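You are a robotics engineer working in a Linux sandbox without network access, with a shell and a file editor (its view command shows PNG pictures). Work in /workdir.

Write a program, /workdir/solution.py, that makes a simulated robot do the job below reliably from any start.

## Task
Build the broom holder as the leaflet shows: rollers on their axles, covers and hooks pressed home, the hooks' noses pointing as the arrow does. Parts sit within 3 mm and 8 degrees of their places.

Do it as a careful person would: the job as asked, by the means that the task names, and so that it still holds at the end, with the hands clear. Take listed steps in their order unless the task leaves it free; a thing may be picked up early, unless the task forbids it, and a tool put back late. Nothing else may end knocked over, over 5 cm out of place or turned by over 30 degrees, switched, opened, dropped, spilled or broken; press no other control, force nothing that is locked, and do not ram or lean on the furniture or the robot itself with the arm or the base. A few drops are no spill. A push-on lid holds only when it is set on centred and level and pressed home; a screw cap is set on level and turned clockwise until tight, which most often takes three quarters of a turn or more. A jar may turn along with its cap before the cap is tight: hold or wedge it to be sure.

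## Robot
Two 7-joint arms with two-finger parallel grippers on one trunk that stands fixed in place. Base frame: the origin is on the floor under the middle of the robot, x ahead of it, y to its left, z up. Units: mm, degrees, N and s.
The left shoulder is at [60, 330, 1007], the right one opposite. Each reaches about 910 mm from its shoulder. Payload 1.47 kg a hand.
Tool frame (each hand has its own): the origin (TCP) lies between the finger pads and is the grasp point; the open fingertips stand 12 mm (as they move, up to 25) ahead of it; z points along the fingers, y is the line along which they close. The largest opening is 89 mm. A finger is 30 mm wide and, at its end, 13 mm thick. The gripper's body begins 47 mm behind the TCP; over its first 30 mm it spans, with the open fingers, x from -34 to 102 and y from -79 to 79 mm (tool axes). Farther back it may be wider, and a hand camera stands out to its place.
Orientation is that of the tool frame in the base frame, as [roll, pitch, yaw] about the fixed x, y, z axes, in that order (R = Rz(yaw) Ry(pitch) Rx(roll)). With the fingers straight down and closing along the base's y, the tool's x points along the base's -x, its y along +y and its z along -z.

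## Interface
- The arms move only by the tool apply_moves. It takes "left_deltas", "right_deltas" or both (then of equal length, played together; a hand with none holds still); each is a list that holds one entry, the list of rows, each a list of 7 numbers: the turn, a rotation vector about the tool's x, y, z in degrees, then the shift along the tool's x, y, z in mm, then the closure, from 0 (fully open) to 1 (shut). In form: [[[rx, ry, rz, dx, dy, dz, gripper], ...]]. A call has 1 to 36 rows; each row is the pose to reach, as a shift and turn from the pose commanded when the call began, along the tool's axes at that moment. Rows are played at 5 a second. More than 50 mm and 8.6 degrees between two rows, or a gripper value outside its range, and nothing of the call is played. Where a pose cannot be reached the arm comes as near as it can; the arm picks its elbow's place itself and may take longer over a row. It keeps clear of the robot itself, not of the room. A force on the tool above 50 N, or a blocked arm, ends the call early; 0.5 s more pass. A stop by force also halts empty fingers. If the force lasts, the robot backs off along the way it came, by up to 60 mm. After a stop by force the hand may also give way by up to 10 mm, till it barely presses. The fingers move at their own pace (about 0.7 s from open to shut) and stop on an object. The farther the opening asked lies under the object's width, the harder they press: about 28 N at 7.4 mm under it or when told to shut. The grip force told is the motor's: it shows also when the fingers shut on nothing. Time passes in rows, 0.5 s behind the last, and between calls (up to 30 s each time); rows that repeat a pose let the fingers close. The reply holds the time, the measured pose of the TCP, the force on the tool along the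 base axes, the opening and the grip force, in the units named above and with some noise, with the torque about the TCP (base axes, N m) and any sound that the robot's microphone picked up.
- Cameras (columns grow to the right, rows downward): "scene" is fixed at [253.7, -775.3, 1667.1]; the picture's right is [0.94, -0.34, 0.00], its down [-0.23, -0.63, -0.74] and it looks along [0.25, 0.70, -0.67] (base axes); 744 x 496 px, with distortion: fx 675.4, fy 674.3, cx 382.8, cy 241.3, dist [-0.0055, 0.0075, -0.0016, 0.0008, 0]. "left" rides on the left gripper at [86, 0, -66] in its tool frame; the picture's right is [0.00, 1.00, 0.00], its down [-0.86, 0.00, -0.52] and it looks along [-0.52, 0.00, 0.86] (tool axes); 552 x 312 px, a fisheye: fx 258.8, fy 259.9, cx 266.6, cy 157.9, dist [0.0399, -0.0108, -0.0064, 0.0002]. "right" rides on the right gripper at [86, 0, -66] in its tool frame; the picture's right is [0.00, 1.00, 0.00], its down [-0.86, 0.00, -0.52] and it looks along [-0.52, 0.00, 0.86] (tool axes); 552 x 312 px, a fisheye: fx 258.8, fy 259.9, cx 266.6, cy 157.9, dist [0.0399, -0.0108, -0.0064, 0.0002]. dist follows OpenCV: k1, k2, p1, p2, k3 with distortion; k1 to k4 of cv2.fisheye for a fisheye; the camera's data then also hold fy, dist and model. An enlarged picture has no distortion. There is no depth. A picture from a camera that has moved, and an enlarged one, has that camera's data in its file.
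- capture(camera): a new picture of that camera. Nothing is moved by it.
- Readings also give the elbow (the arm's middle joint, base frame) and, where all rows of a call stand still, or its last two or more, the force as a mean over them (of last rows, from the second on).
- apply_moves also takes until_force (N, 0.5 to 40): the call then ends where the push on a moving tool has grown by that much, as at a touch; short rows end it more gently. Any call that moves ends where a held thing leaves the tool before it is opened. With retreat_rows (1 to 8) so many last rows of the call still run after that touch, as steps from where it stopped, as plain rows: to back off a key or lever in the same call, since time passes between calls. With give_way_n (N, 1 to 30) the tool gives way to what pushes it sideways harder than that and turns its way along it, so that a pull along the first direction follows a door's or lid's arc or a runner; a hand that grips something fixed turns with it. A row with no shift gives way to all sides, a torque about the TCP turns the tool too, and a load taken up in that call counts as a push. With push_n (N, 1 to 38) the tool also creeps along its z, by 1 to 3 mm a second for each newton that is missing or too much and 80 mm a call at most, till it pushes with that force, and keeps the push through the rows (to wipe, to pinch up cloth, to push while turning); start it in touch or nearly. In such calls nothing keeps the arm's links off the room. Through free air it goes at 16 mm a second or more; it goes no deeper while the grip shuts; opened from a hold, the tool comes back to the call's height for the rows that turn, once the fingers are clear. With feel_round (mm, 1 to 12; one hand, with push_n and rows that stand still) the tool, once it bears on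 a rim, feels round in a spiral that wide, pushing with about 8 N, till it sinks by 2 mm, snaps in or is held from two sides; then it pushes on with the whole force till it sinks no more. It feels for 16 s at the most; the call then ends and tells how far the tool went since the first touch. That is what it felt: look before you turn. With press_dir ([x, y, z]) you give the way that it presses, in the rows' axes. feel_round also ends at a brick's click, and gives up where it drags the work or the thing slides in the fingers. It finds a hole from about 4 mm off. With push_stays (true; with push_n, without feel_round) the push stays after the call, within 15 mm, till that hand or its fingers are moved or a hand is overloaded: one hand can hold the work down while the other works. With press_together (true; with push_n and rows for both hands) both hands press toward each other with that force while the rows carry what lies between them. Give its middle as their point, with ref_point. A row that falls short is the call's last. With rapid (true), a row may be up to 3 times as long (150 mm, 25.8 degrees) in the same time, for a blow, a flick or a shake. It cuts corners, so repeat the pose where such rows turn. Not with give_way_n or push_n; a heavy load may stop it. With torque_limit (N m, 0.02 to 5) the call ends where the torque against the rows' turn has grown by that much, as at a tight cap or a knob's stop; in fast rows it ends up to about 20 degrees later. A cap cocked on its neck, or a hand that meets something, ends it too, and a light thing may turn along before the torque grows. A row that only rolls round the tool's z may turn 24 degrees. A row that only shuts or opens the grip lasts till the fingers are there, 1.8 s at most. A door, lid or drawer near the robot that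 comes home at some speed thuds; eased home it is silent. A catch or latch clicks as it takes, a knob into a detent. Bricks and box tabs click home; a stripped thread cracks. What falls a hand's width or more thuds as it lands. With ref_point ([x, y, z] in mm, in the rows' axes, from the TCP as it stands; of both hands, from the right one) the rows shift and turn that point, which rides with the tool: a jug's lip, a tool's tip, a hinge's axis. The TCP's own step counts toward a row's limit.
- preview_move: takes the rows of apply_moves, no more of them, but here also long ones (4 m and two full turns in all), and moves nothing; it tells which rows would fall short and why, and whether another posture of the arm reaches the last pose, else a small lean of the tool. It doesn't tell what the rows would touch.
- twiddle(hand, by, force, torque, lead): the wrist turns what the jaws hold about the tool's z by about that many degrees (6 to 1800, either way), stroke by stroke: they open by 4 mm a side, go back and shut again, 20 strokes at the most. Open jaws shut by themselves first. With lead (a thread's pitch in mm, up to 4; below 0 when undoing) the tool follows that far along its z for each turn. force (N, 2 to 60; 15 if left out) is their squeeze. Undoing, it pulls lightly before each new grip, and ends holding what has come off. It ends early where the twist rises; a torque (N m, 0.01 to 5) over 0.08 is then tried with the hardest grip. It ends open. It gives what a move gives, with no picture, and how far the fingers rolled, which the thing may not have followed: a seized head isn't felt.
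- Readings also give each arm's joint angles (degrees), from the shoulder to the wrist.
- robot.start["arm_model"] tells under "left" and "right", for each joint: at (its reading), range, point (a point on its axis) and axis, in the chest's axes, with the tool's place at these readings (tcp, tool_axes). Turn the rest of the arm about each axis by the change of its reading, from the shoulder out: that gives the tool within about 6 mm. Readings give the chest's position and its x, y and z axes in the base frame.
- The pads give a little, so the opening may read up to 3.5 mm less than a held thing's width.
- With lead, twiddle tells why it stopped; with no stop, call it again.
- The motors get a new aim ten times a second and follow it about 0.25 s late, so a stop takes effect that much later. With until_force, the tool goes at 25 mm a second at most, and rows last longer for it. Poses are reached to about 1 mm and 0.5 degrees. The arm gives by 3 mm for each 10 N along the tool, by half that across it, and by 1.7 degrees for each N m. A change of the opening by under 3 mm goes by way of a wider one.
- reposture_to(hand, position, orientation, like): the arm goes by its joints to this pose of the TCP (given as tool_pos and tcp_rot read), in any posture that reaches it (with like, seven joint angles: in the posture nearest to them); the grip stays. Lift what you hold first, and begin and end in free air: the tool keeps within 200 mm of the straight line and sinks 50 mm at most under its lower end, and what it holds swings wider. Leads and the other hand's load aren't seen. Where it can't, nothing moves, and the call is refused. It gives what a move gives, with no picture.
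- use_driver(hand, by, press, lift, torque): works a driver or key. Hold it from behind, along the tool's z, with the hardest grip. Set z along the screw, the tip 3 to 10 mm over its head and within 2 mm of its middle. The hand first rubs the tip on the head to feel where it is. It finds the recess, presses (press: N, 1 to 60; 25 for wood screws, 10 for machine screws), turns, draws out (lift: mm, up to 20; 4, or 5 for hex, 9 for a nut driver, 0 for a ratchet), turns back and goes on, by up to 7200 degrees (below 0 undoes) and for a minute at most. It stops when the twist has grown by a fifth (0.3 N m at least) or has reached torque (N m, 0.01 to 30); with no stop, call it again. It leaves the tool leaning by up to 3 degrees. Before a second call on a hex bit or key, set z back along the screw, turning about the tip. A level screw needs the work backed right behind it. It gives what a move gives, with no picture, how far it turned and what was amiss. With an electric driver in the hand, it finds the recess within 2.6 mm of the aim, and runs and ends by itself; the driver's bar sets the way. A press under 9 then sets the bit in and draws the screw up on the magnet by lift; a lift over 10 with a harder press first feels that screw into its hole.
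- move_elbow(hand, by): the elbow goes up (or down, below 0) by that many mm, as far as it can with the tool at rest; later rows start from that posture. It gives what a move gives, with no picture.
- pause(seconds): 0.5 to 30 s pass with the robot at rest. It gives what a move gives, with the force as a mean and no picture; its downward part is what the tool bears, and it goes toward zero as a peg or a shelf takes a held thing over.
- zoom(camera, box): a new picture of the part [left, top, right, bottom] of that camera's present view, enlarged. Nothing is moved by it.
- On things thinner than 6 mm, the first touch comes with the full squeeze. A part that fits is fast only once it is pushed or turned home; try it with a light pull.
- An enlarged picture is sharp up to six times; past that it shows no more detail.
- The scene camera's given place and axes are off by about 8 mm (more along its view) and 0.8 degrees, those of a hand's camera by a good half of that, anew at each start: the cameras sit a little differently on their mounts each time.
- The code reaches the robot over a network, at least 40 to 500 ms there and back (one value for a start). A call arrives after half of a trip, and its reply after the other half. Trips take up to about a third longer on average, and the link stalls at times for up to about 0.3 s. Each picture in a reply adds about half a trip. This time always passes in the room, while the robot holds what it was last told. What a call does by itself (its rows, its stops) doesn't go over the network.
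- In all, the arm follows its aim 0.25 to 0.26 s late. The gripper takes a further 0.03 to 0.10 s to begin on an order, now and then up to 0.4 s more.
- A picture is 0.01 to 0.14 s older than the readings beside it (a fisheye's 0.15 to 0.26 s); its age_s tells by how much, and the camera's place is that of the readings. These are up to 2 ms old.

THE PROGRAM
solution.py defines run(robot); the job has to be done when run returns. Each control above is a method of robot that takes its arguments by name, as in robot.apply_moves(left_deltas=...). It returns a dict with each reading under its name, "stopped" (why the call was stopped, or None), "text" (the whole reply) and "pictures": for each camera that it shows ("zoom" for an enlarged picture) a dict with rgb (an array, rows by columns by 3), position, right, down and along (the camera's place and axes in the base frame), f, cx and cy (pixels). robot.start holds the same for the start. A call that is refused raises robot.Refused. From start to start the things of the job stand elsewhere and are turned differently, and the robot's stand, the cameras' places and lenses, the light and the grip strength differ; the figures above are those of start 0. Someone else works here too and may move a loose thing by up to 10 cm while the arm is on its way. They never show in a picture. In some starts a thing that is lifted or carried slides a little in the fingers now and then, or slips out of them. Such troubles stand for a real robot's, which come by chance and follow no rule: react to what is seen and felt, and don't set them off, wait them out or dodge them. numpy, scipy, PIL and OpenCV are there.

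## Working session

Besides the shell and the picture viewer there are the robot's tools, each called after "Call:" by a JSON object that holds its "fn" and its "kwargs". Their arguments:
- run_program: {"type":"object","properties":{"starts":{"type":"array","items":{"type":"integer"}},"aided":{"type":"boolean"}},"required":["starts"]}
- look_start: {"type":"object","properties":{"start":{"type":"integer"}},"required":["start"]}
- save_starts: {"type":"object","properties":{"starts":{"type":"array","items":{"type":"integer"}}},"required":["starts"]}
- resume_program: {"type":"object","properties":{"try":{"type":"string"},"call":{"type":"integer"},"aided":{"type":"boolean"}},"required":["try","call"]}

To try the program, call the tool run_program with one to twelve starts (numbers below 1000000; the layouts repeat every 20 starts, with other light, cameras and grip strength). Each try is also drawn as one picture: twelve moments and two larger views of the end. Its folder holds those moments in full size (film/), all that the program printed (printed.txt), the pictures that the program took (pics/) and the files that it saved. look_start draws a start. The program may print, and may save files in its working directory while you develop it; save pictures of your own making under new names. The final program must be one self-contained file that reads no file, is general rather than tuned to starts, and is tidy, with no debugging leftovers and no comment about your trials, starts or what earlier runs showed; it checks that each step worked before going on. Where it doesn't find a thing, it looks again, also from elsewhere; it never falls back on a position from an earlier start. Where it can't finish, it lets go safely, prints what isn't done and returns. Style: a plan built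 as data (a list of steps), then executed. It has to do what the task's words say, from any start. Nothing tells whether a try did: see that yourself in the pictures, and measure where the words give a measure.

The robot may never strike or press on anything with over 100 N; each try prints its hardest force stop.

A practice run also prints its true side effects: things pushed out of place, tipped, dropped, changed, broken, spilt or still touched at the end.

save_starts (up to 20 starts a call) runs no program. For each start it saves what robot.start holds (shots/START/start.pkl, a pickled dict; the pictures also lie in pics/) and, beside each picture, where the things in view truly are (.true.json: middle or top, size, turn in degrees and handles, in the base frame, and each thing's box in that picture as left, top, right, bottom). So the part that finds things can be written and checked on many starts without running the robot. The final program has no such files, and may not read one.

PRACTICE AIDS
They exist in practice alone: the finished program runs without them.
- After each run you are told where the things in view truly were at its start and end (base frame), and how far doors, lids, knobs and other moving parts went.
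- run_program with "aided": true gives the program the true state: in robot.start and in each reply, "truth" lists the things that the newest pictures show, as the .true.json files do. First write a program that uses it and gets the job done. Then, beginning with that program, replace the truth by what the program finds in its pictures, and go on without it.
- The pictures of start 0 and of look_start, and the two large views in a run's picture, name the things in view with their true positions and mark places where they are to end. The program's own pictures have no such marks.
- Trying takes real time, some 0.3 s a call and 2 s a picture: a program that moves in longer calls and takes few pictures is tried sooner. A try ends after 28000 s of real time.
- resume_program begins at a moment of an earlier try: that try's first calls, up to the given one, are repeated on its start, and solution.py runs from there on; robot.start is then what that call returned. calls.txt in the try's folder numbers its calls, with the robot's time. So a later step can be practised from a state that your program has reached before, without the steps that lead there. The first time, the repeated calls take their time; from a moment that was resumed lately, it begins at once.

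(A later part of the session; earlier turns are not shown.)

View /tmp/scene_0.png

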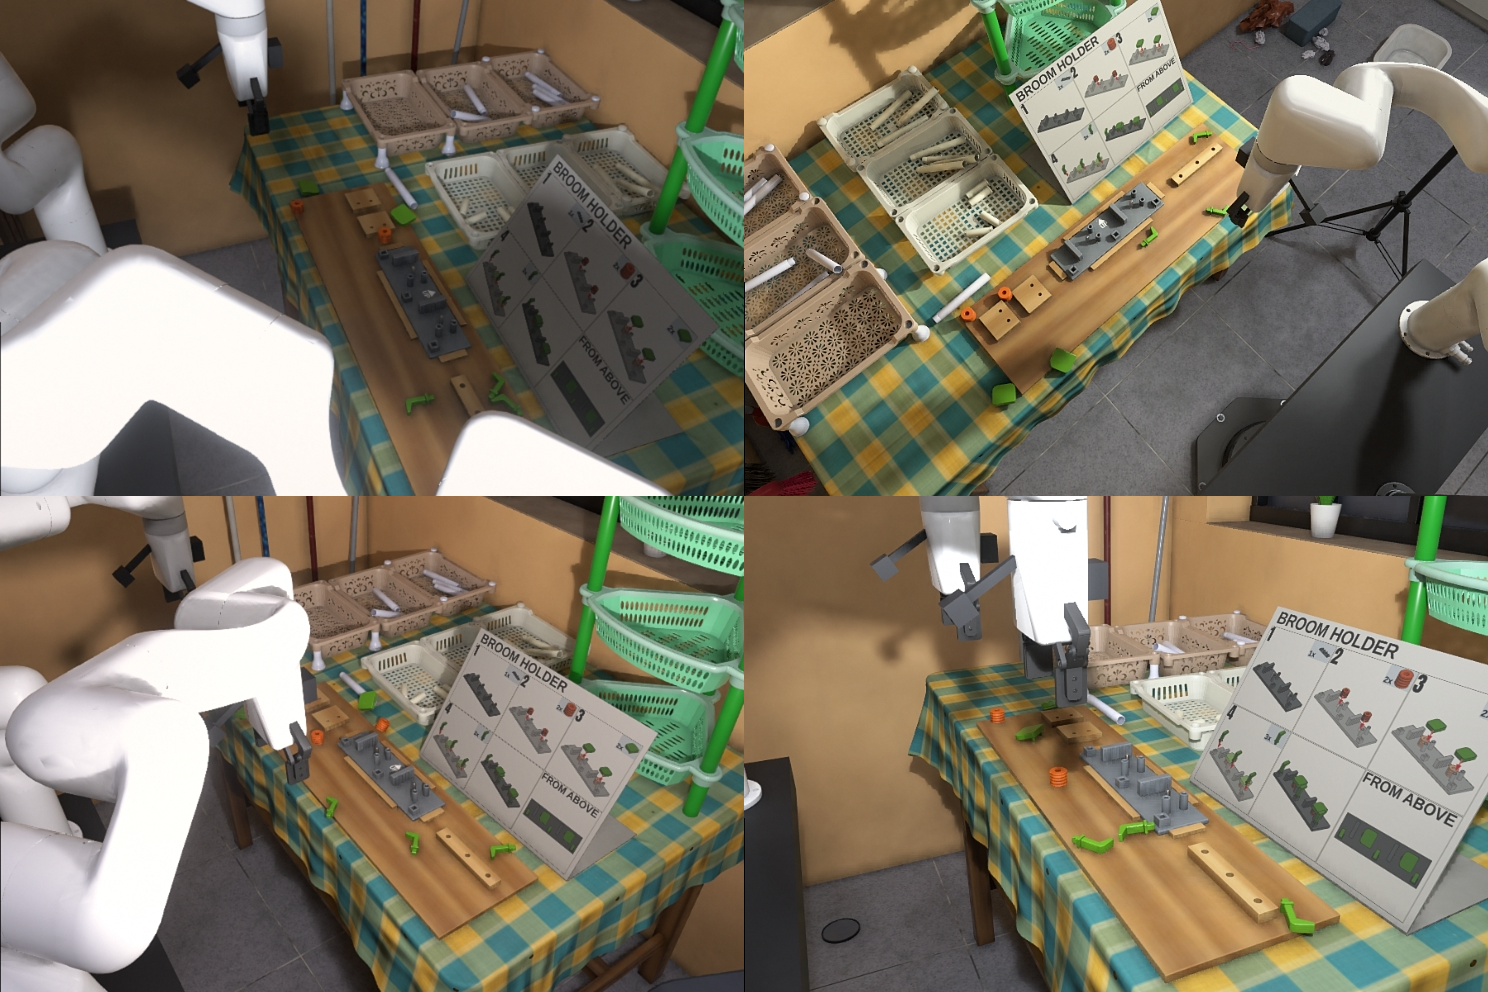

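View /tmp/scene_4.png

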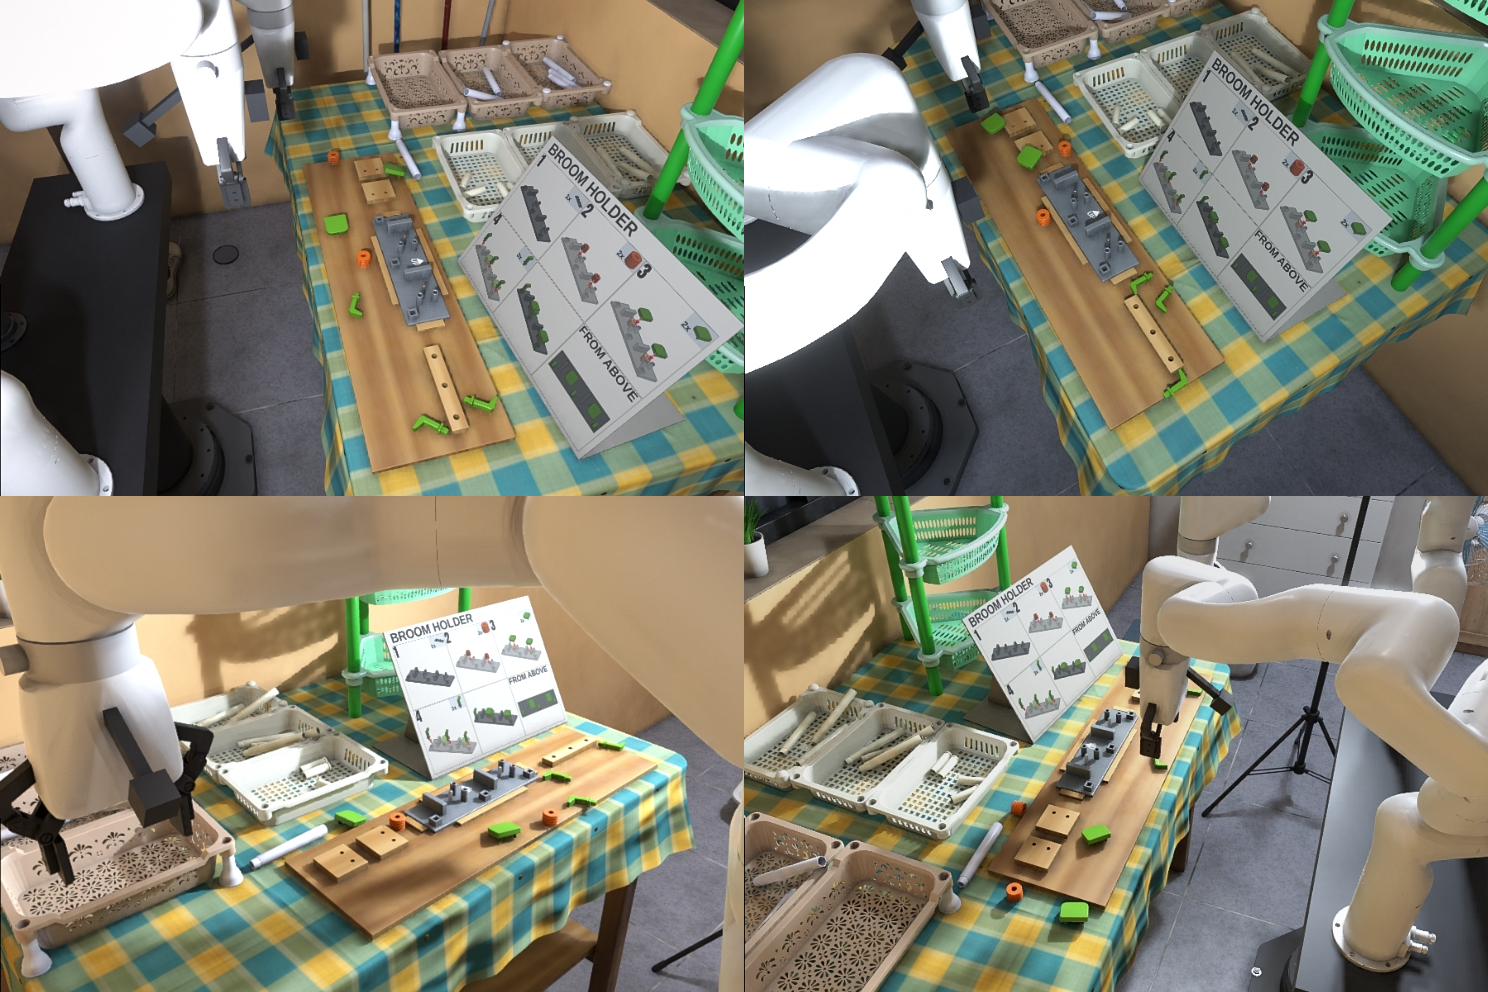

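```bash
cd /workdir; cat > solution.py <<'EOF'
import numpy as np, cv2, pickle
def run(robot):
    s=robot.start
    print(s.keys())
    print(s.get('truth'))
    boxes={'leaf':[440,100,744,440],'leaf1':[470,150,590,230],'rail':[1050-744,180,1170-744,280]}
    boxes={'leaf':[250,0,460,210],'l_a':[260,50,380,140],'l_b':[340,0,460,100],'l_c':[290,100,410,210],'l_d':[360,60,460,150],
           'rail':[300,175,430,285],'rail_a':[300,210,380,285],'rail_b':[360,175,440,245],'blocks':[205,265,325,345],'cov':[230,335,350,415],'hooks':[410,120,500,225],'hook1':[385,215,425,255]}
    for k,b in boxes.items():
        r=robot.zoom(camera='scene',box=b)
        p=r['pictures']['zoom']
        print(k,{a:(v if a!='rgb' else v.shape) for a,v in p.items()}, r['clock'])
        cv2.imwrite(f'z_{k}.png',p['rgb'][...,::-1])
    print(r['text'])
    print(r.keys())
EOF
```

```text
(no output)
```

Call:
{"fn": "run_program", "kwargs": {"starts": [1], "aided": true}}

```text
start 1: the program crashed; ended at 0 s after 1 calls; force stops 0; side effects: none; picture: runs/002_start1/film.png
truly, at the start (base frame, mm): orange roller middle [738.0, 372.0, 773.0], turned -179.0 degrees; orange roller middle [722.0, 286.0, 773.0], turned -119.0 degrees; green roller cover middle [533.0, 287.0, 763.0], turned -68.0 degrees; green roller cover middle [558.0, 417.0, 756.0], turned 146.0 degrees; green hook middle [558.0, -197.0, 769.0], turned 34.0 degrees; green hook middle [614.0, -31.0, 769.0], turned 88.0 degrees; green hook middle [719.0, -315.0, 769.0], turned -123.0 degrees; holder kit board middle [645.0, 20.0, 763.0], turned -90.0 degrees; holder rail middle [690.0, 20.0, 778.0], turned -90.0 degrees
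truly, at the end (base frame, mm): orange roller middle [738.0, 372.0, 773.0], turned -179.0 degrees; orange roller middle [722.0, 286.0, 773.0], turned -119.0 degrees; green roller cover middle [533.0, 287.0, 763.0], turned -68.0 degrees; green roller cover middle [558.0, 417.0, 756.0], turned 146.0 degrees; green hook middle [558.0, -197.0, 769.0], turned 34.0 degrees; green hook middle [614.0, -31.0, 769.0], turned 88.0 degrees; green hook middle [719.0, -315.0, 769.0], turned -123.0 degrees; holder kit board middle [645.0, 20.0, 763.0], turned -90.0 degrees; holder rail middle [690.0, 20.0, 778.0], turned -90.0 degrees
dict_keys(['stopped', 'text', 'clock', 'left_tool_pos', 'left_tcp_rot', 'left_force', 'left_torque', 'left_grip_width', 'left_gripper_force', 'left_joint angles', 'left_elbow', 'right_tool_pos', 'right_tcp_rot', 'right_force', 'right_torque', 'right_grip_width', 'right_gripper_force', 'right_joint angles', 'right_elbow', 'chest position', 'chest axes', 'truth', 'pictures', 'arm_model'])
[{'name': 'orange roller', 'centre': [738.0, 372.0, 773.0], 'size': [25.0, 25.0, 22.0], 'yaw': -179.0, 'tilt': 0, 'foot_top_z': [762.0, 784.0]}, {'name': 'orange roller', 'centre': [722.0, 286.0, 773.0], 'size': [25.0, 25.0, 22.0], 'yaw': -119.0, 'tilt': 0, 'foot_top_z': [762.0, 784.0]}, {'name': 'green roller cover', 'centre': [533.0, 287.0, 763.0], 'size': [41.0, 46.0, 19.0], 'yaw': -68.0, 'tilt': 28, 'foot_top_z': [740.0, 786.0]}, {'name': 'green roller cover', 'centre': [558.0, 417.0, 756.0], 'size': [41.0, 46.0, 19.0], 'yaw': 146.0, 'tilt': 17, 'foot_top_z': [741.0, 771.0]}, {'name': 'green hook', 'centre': [558.0, -197.0, 769.0], 'size': [14.0, 28.0, 49.0], 'yaw': 34.0, 'tilt': 92, 'foot_top_z': [761.0, 776.0]}, {'name': 'green hook', 'centre': [614.0, -31.0, 769.0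], 'size': [14.0, 28.0, 49.0], 'yaw': 88.0, 'tilt': 92, 'foot_top_z': [761.0, 776.0]}, {'name': 'green hook', 'centre': [719.0, -315.0, 769.0], 'size': [14.0, 28.0, 49.0], 'yaw': -123.0, 'tilt': 92, 'foot_top_z': [761.0, 776.0]}, {'name': 'holder kit board', 'centre': [645.0, 20.0, 763.0], 'size': [740.0, 220.0, 26.0], 'yaw': -90.0, 'tilt': 0, 'foot_top_z': [750.0, 776.0]}, {'name': 'holder rail', 'centre': [690.0, 20.0, 778.0], 'size': [280.0, 80.0, 32.0], 'yaw': -90.0, 'tilt': 0, 'foot_top_z': [762.0, 794.0]}]
Traceback (most recent call last):
  File "solution.py", line 12, in run
    print(k,{a:(v if a!='rgb' else v.shape) for a,v in p.items()}, r['clock'])
                                                                   ~^^^^^^^^^
KeyError: 'clock'
```

```bash
cd /workdir; sed -i "s/, r\['clock'\])/)/" solution.py; sed -i "/print(s.get('truth'))/d" solution.py
```

```text
(no output)
```

Call:
{"fn": "run_program", "kwargs": {"starts": [1], "aided": true}}

```text
start 1: the program ran to its end; ended at 5 s after 12 calls; force stops 0; side effects: none; picture: runs/003_start1/film.png
truly, at the start (base frame, mm): orange roller middle [738.0, 372.0, 773.0], turned -179.0 degrees; orange roller middle [722.0, 286.0, 773.0], turned -119.0 degrees; green roller cover middle [533.0, 287.0, 763.0], turned -68.0 degrees; green roller cover middle [558.0, 417.0, 756.0], turned 146.0 degrees; green hook middle [558.0, -197.0, 769.0], turned 34.0 degrees; green hook middle [614.0, -31.0, 769.0], turned 88.0 degrees; green hook middle [719.0, -315.0, 769.0], turned -123.0 degrees; holder kit board middle [645.0, 20.0, 763.0], turned -90.0 degrees; holder rail middle [690.0, 20.0, 778.0], turned -90.0 degrees
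truly, at the end (base frame, mm): orange roller middle [738.0, 372.0, 773.0], turned -179.0 degrees; orange roller middle [722.0, 286.0, 773.0], turned -119.0 degrees; green roller cover middle [533.0, 287.0, 763.0], turned -68.0 degrees; green roller cover middle [558.0, 417.0, 756.0], turned 146.0 degrees; green hook middle [558.0, -197.0, 769.0], turned 34.0 degrees; green hook middle [614.0, -31.0, 769.0], turned 88.0 degrees; green hook middle [719.0, -315.0, 769.0], turned -123.0 degrees; holder kit board middle [645.0, 20.0, 763.0], turned -90.0 degrees; holder rail middle [690.0, 20.0, 778.0], turned -90.0 degrees
': array([ 265.4,  332.6, 1864.5]), 'right': array([-0.6729, -0.7398,  0.    ]), 'down': array([-0.6771,  0.6158, -0.4029]), 'along': array([ 0.298 , -0.2711, -0.9152]), 'f': 2470.6, 'cx': 520.9, 'cy': 642.6, 'age_s': 0.021, 'rgb': (500, 744, 3)}
l_d {'position': array([ 265.4,  332.6, 1864.5]), 'right': array([-0.6729, -0.7398,  0.    ]), 'down': array([-0.6771,  0.6158, -0.4029]), 'along': array([ 0.298 , -0.2711, -0.9152]), 'f': 3019.6, 'cx': 221.3, 'cy': 1007.3, 'age_s': 0.044, 'rgb': (500, 744, 3)}
rail {'position': array([ 265.4,  332.6, 1864.5]), 'right': array([-0.6729, -0.7398,  0.    ]), 'down': array([-0.6771,  0.6158, -0.4029]), 'along': array([ 0.298 , -0.2711, -0.9152]), 'f': 2468.7, 'cx': 452.9, 'cy': 301.1, 'age_s': 0.033, 'rgb': (500, 744, 3)}
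rail_a {'position': array([ 265.4,  332.6, 1864.5]), 'right': array([-0.6729, -0.7398,  0.    ]), 'down': array([-0.6771,  0.6158, -0.4029]), 'along': array([ 0.298 , -0.2711, -0.9152]), 'f': 3617.5, 'cx': 657.0, 'cy': 208.5, 'age_s': 0.033, 'rgb': (500, 744, 3)}
rail_b {'position': array([ 265.4,  332.6, 1864.5]), 'right': array([-0.6729, -0.7398,  0.    ]), 'down': array([-0.6771,  0.6158, -0.4029]), 'along': array([ 0.298 , -0.2711, -0.9152]), 'f': 3882.3, 'cx': 249.3, 'cy': 473.6, 'age_s': 0.042, 'rgb': (500, 744, 3)}
blocks {'position': array([ 265.4,  332.6, 1864.5]), 'right': array([-0.6729, -0.7398,  0.    ]), 'down': array([-0.6771,  0.6158, -0.4029]), 'along': array([ 0.298 , -0.2711, -0.9152]), 'f': 3361.1, 'cx': 1101.3, 'cy': -145.2, 'age_s': 0.038, 'rgb': (500, 744, 3)}
cov {'position': array([ 265.4,  332.6, 1864.5]), 'right': array([-0.6729, -0.7398,  0.    ]), 'down': array([-0.6771,  0.6158, -0.4029]), 'along': array([ 0.298 , -0.2711, -0.9152]), 'f': 3361.1, 'cx': 946.9, 'cy': -579.9, 'age_s': 0.024, 'rgb': (500, 744, 3)}
hooks {'position': array([ 265.4,  332.6, 1864.5]), 'right': array([-0.6729, -0.7398,  0.    ]), 'down': array([-0.6771,  0.6158, -0.4029]), 'along': array([ 0.298 , -0.2711, -0.9152]), 'f': 2589.2, 'cx': 28.4, 'cy': 577.8, 'age_s': 0.047, 'rgb': (500, 744, 3)}
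hook1 {'position': array([ 265.4,  332.6, 1864.5]), 'right': array([-0.6729, -0.7398,  0.    ]), 'down': array([-0.6771,  0.6158, -0.4029]), 'along': array([ 0.298 , -0.2711, -0.9152]), 'f': 6794.1, 'cx': 94.3, 'cy': 328.6, 'age_s': 0.033, 'rgb': (500, 744, 3)}
12.49 times; it has an f, cx and cy of its own
dict_keys(['stopped', 'text', '12.49 times; it has an f, cx and cy of its own', 'truth', 'pictures'])
```

```bash
cd /workdir; ls runs/003_start1 runs/003_start1/* ; ls; cat runs/003_start1/calls.txt; cat > /workdir/mont.py <<'EOF'
import sys,cv2,numpy as np
def mont(files,out,cols=2,scale=1.0):
    ims=[cv2.imread(f) if isinstance(f,str) else f for f in files]
    ims=[cv2.resize(i,None,fx=scale,fy=scale,interpolation=cv2.INTER_AREA if scale<1 else cv2.INTER_CUBIC) if scale!=1 else i for i in ims]
    h=max(i.shape[0] for i in ims); w=max(i.shape[1] for i in ims)
    rows=(len(ims)+cols-1)//cols
    M=np.zeros((rows*h,cols*w,3),np.uint8)
    for k,i in enumerate(ims):
        r,c=divmod(k,cols); M[r*h:r*h+i.shape[0],c*w:c*w+i.shape[1]]=i
    cv2.imwrite(out,M)
if __name__=='__main__':
    mont(sys.argv[4:],sys.argv[1],int(sys.argv[2]),float(sys.argv[3]))
EOF
cd runs/003_start1; python3 /workdir/mont.py /tmp/a.png 2 1 z_l_a.png z_l_b.png z_l_c.png z_l_d.png;  python3 /workdir/mont.py /tmp/b.png 2 1 z_rail_a.png z_rail_b.png z_blocks.png z_hook1.png
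```

```text
runs/003_start1/calls.txt
runs/003_start1/film.png
runs/003_start1/printed.txt
runs/003_start1/solution.py
runs/003_start1/z_blocks.png
runs/003_start1/z_cov.png
runs/003_start1/z_hook1.png
runs/003_start1/z_hooks.png
runs/003_start1/z_l_a.png
runs/003_start1/z_l_b.png
runs/003_start1/z_l_c.png
runs/003_start1/z_l_d.png
runs/003_start1/z_leaf.png
runs/003_start1/z_rail.png
runs/003_start1/z_rail_a.png
runs/003_start1/z_rail_b.png

runs/003_start1:
calls.txt
film
film.png
pics
printed.txt
solution.py
z_blocks.png
z_cov.png
z_hook1.png
z_hooks.png
z_l_a.png
z_l_b.png
z_l_c.png
z_l_d.png
z_leaf.png
z_rail.png
z_rail_a.png
z_rail_b.png

runs/003_start1/film:
00_0s.png
01_0s.png
02_0s.png
03_0s.png
04_0s.png
05_0s.png
06_5s.png
07_5s.png
08_5s.png
09_5s.png
10_5s.png
11_5s.png

runs/003_start1/pics:
000_left.json
000_left.png
000_right.json
000_right.png
000_scene.json
000_scene.png
001_zoom.json
001_zoom.png
002_zoom.json
002_zoom.png
003_zoom.json
003_zoom.png
004_zoom.json
004_zoom.png
005_zoom.json
005_zoom.png
006_zoom.json
006_zoom.png
007_zoom.json
007_zoom.png
008_zoom.json
008_zoom.png
009_zoom.json
009_zoom.png
010_zoom.json
010_zoom.png
011_zoom.json
011_zoom.png
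012_zoom.json
012_zoom.png
pics
runs
shots
solution.py
start0
1 0.2 s zoom
2 0.6 s zoom
3 1.0 s zoom
4 1.4 s zoom
5 1.8 s zoom
6 2.2 s zoom
7 2.6 s zoom
8 3.0 s zoom
9 3.5 s zoom
10 3.9 s zoom
11 4.3 s zoom
12 4.7 s zoom
```

View /tmp/a.png

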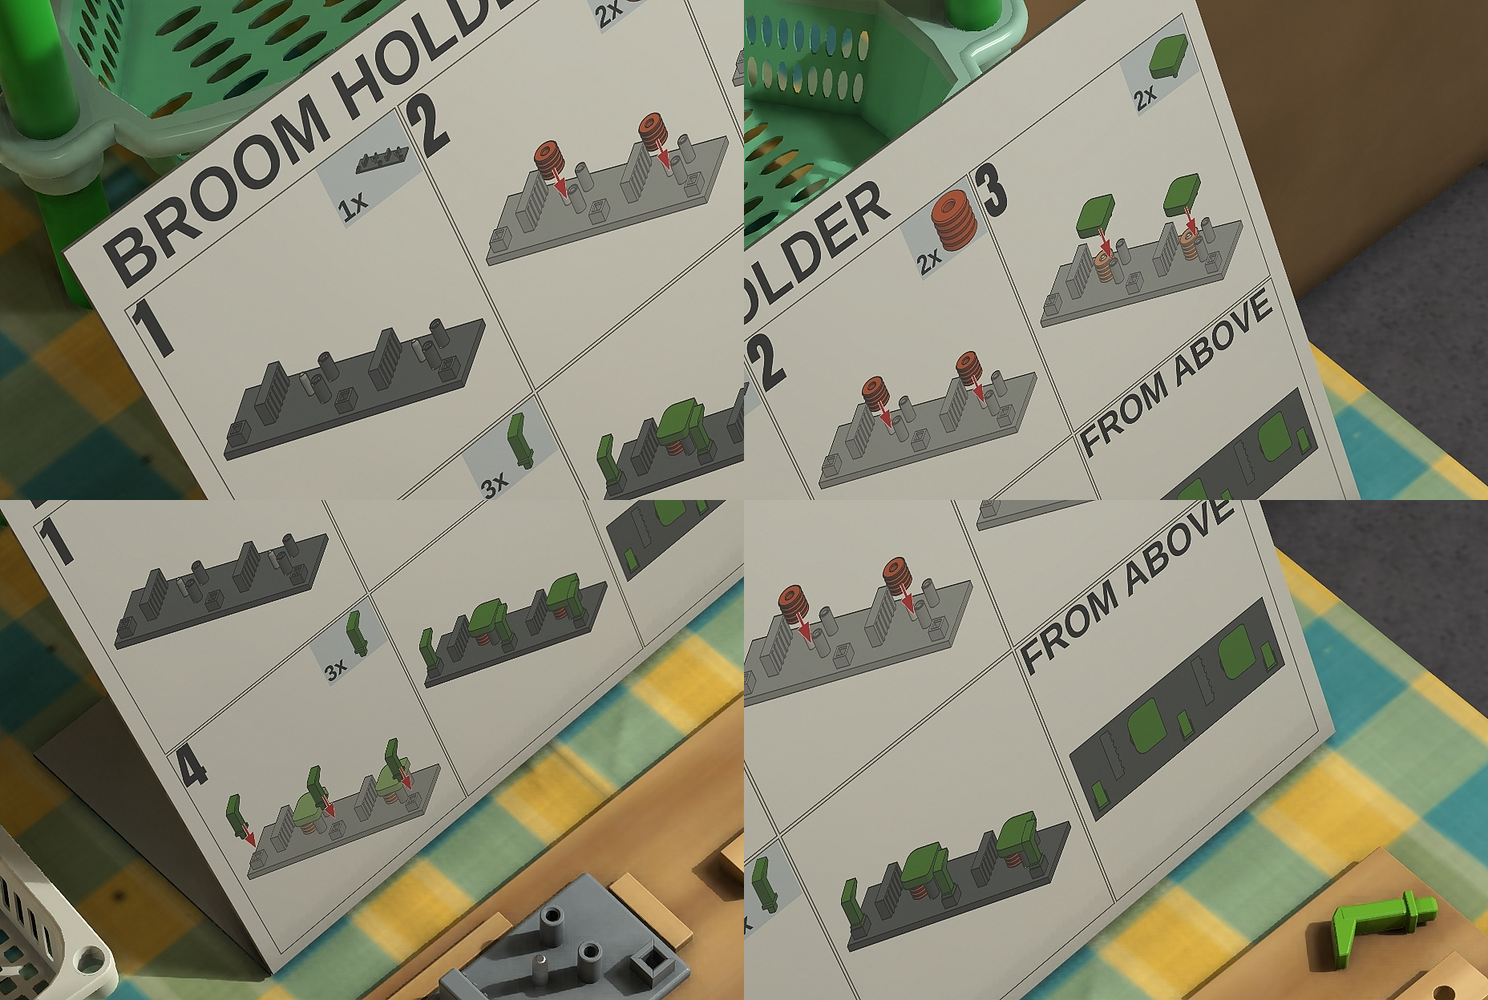

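View /tmp/b.png

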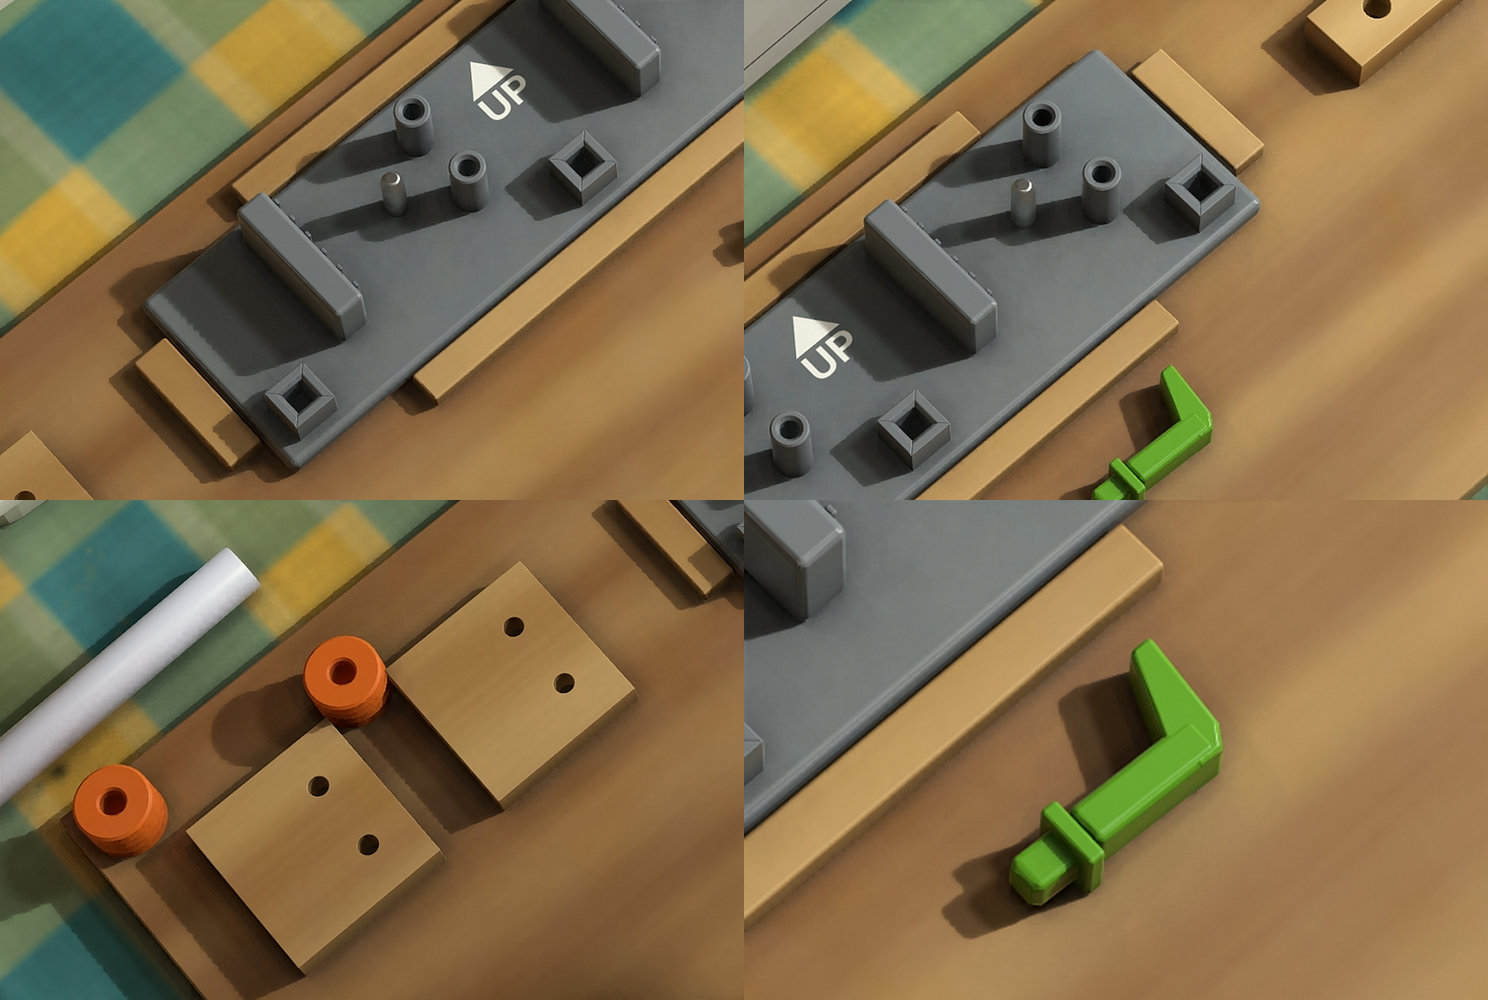

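View /workdir/runs/003_start1/film.png

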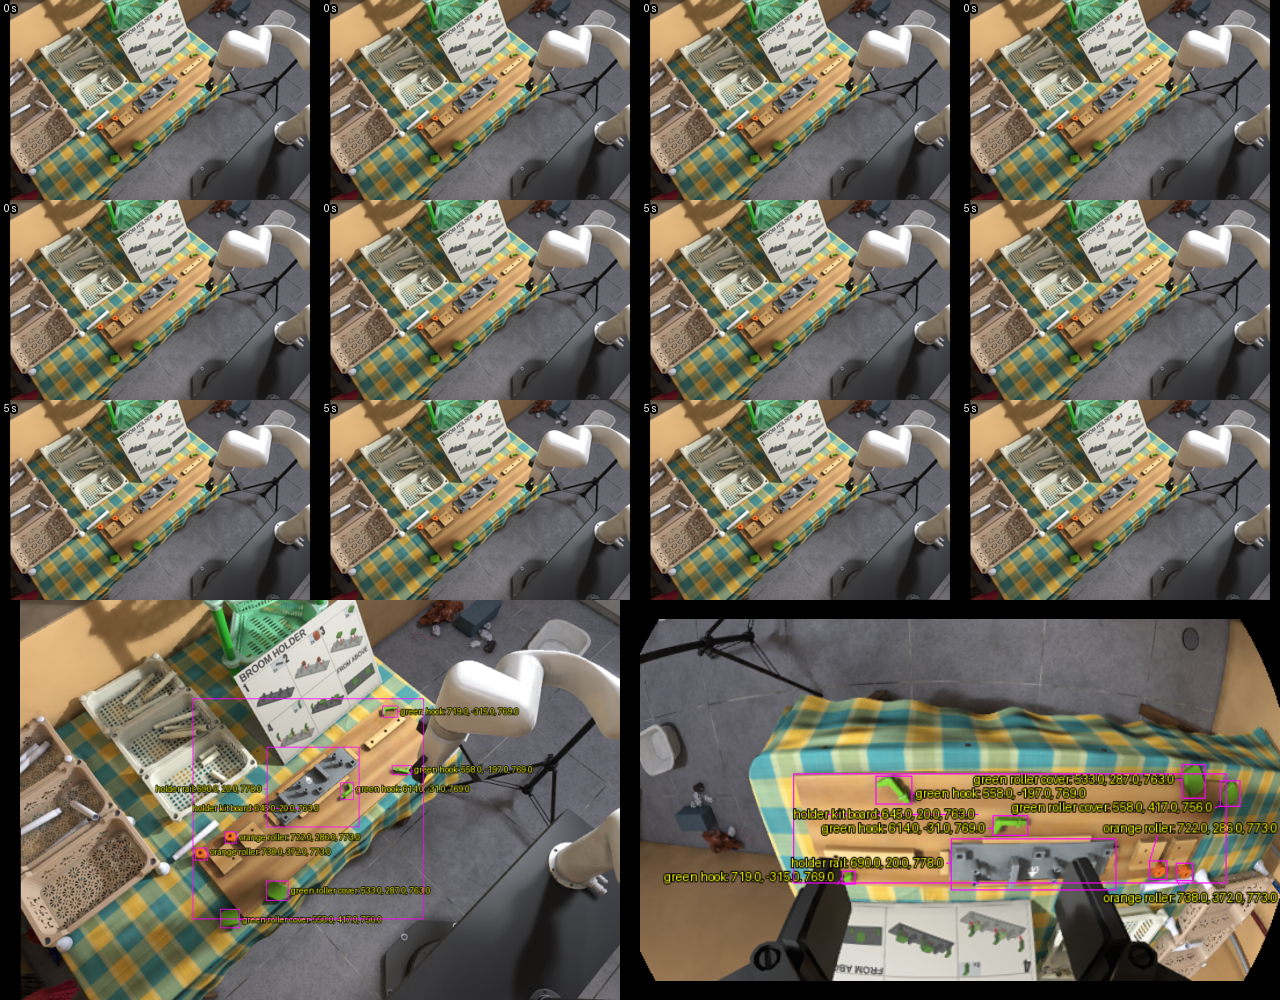

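View /workdir/runs/003_start1/z_cov.png

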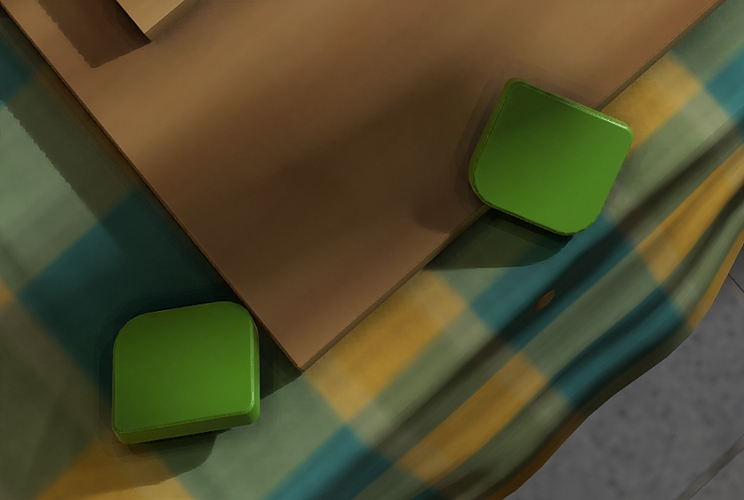

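```bash
cd /workdir; mkdir -p dev; cat > dev/base.py <<'EOF'
import numpy as np, cv2, pickle, time
from scipy.spatial.transform import Rotation as Rot
def T_of(R,p):
    T=np.eye(4); T[:3,:3]=R; T[:3,3]=p; return T
def pose_of(r,h):
    return T_of(Rot.from_euler('xyz',r[h+'_tcp_rot'],degrees=True).as_matrix(),r[h+'_tool_pos'])
def down(p,yaw=180,tilt=0):
    """yaw: azimuth of the tool's x; tilt>0 raises the camera side"""
    R=Rot.from_euler('z',yaw,degrees=True).as_matrix()@np.diag([1,-1,-1.])@Rot.from_euler('y',tilt,degrees=True).as_matrix()
    return T_of(R,p)
class Bot:
    def __init__(s,robot):
        s.r=robot; s.last=robot.start; s.grip={'left':0,'right':0}; s.log=[]; s.n=0
    def T(s,h): return pose_of(s.last,h)
    def rows(s,h,targets,grip=None,step=45,ang=8):
        T0=s.T(h); cur=T0; rows=[]
        if grip is not None: s.grip[h]=grip
        for T in targets:
            rv=Rot.from_matrix(cur[:3,:3].T@T[:3,:3]).as_rotvec()
            n=max(1,int(np.ceil(max(np.linalg.norm(T[:3,3]-cur[:3,3])/step,np.degrees(np.linalg.norm(rv))/ang))))
            for i in range(1,n+1):
                R=cur[:3,:3]@Rot.from_rotvec(rv*i/n).as_matrix(); p=cur[:3,3]+(T[:3,3]-cur[:3,3])*i/n
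                rows.append([float(v) for v in [*Rot.from_matrix(T0[:3,:3].T@R).as_rotvec(degrees=True),*(T0[:3,:3].T@(p-T0[:3,3])),s.grip[h]]])
            cur=T
        return rows
    def move(s,h,targets,grip=None,step=45,ang=8,**kw):
        if isinstance(targets,np.ndarray): targets=[targets]
        rows=s.rows(h,targets,grip,step,ang)
        t=time.time()
        r=s.r.apply_moves(**{h+'_deltas':[rows]},**kw); s.last=r
        e=np.linalg.inv(targets[-1])@s.T(h)
        print('move',h,len(rows),'rows',round(time.time()-t,1),'s; stopped',r['stopped'],'err',e[:3,3].round(1),Rot.from_matrix(e[:3,:3]).as_rotvec(degrees=True).round(1),'F',r[h+'_force'],'w',r[h+'_grip_width'],'q',r[h+'_joint angles'],list(r['pictures']))
        s.log.append(('move',r)); return r
    def repo(s,h,T,like=None):
        t=time.time()
        kw={} if like is None else {'like':[float(v) for v in like]}
        r=s.r.reposture_to(hand=h,position=[float(v) for v in T[:3,3]],orientation=[float(v) for v in Rot.from_matrix(T[:3,:3]).as_euler('xyz',degrees=True)],**kw); s.last=r
        e=np.linalg.inv(T)@s.T(h)
        print('repo',h,round(time.time()-t,1),'s; stopped',r['stopped'],'err',e[:3,3].round(1),Rot.from_matrix(e[:3,:3]).as_rotvec(degrees=True).round(1),'q',r[h+'_joint angles'],'clock',r['clock'])
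        s.log.append(('repo',r)); return r
    def zoom(s,cam,box,name=None):
        t=time.time()
        r=s.r.zoom(camera=cam,box=[int(b) for b in box]); p=r['pictures']['zoom']
        print('zoom',cam,box,round(time.time()-t,1),'s',r['text'],{a:(v if a!='rgb' else v.shape) for a,v in p.items()})
        s.log.append(('zoom',dict(cam=cam,box=box,pic=p,name=name,reading={k:v for k,v in s.last.items() if k!='pictures'})))
        if name: cv2.imwrite(f'z_{name}.png',p['rgb'][...,::-1])
        return p
    def save(s): pickle.dump(s.log,open('log.pkl','wb'))
def project(p,X):
    X=np.atleast_2d(X)-p['position']; x=X@p['right']; y=X@p['down']; z=X@p['along']
    if p.get('model')=='fisheye':
        r=np.hypot(x,y)+1e-12; th=np.arctan2(r,z); k=p['dist']; d=th*(1+k[0]*th**2+k[1]*th**4+k[2]*th**6+k[3]*th**8)
        return np.c_[p['f']*d*x/r+p['cx'],p['fy']*d*y/r+p['cy']]
    return np.c_[p['f']*x/z+p['cx'],p.get('fy',p['f'])*y/z+p['cy']]
EOF
cat > dev/e1.py <<'EOF'
def run(robot):
    b=Bot(robot)
    print(time.ctime())
    r=b.move('left',down([520,150,950],170))
    print(r['text'])
    b.zoom('left',[0,0,552,312],'full')
    b.zoom('left',[138,78,414,234],'half')
    r=b.move('left',down([600,80,880],170))
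    b.zoom('left',[138,78,414,234],'half2')
    b.zoom('left',[0,156,276,312],'corner')
    b.zoom('left',[230,130,322,182],'six')
    t=time.time(); r=robot.capture(camera='left'); print('capture',time.time()-t,r['text'],r.keys())
    t=time.time(); r=robot.pause(seconds=0.5); print('pause',time.time()-t,r['text'])
    t=time.time(); r=robot.preview_move(left_deltas=[[[0,0,0,-100,0,0,0],[0,0,0,-300,0,0,0]]]); print('preview',time.time()-t,r['text'],r.keys())
    t=time.time(); r=robot.preview_move(left_deltas=[[[0,0,90,0,0,0,0],[0,0,-90,0,0,0,0]]]); print('preview',time.time()-t,r['text'],r.keys())
    b.repo('left',down([520,150,950],0))
    b.zoom('left',[0,0,552,312],'full2')
    b.repo('left',down([600,50,900],-90))
    b.repo('left',down([600,50,900],90))
    b.save()
    print(time.ctime())
EOF
cat dev/base.py dev/e1.py > solution.py
```

```text
(no output)
```

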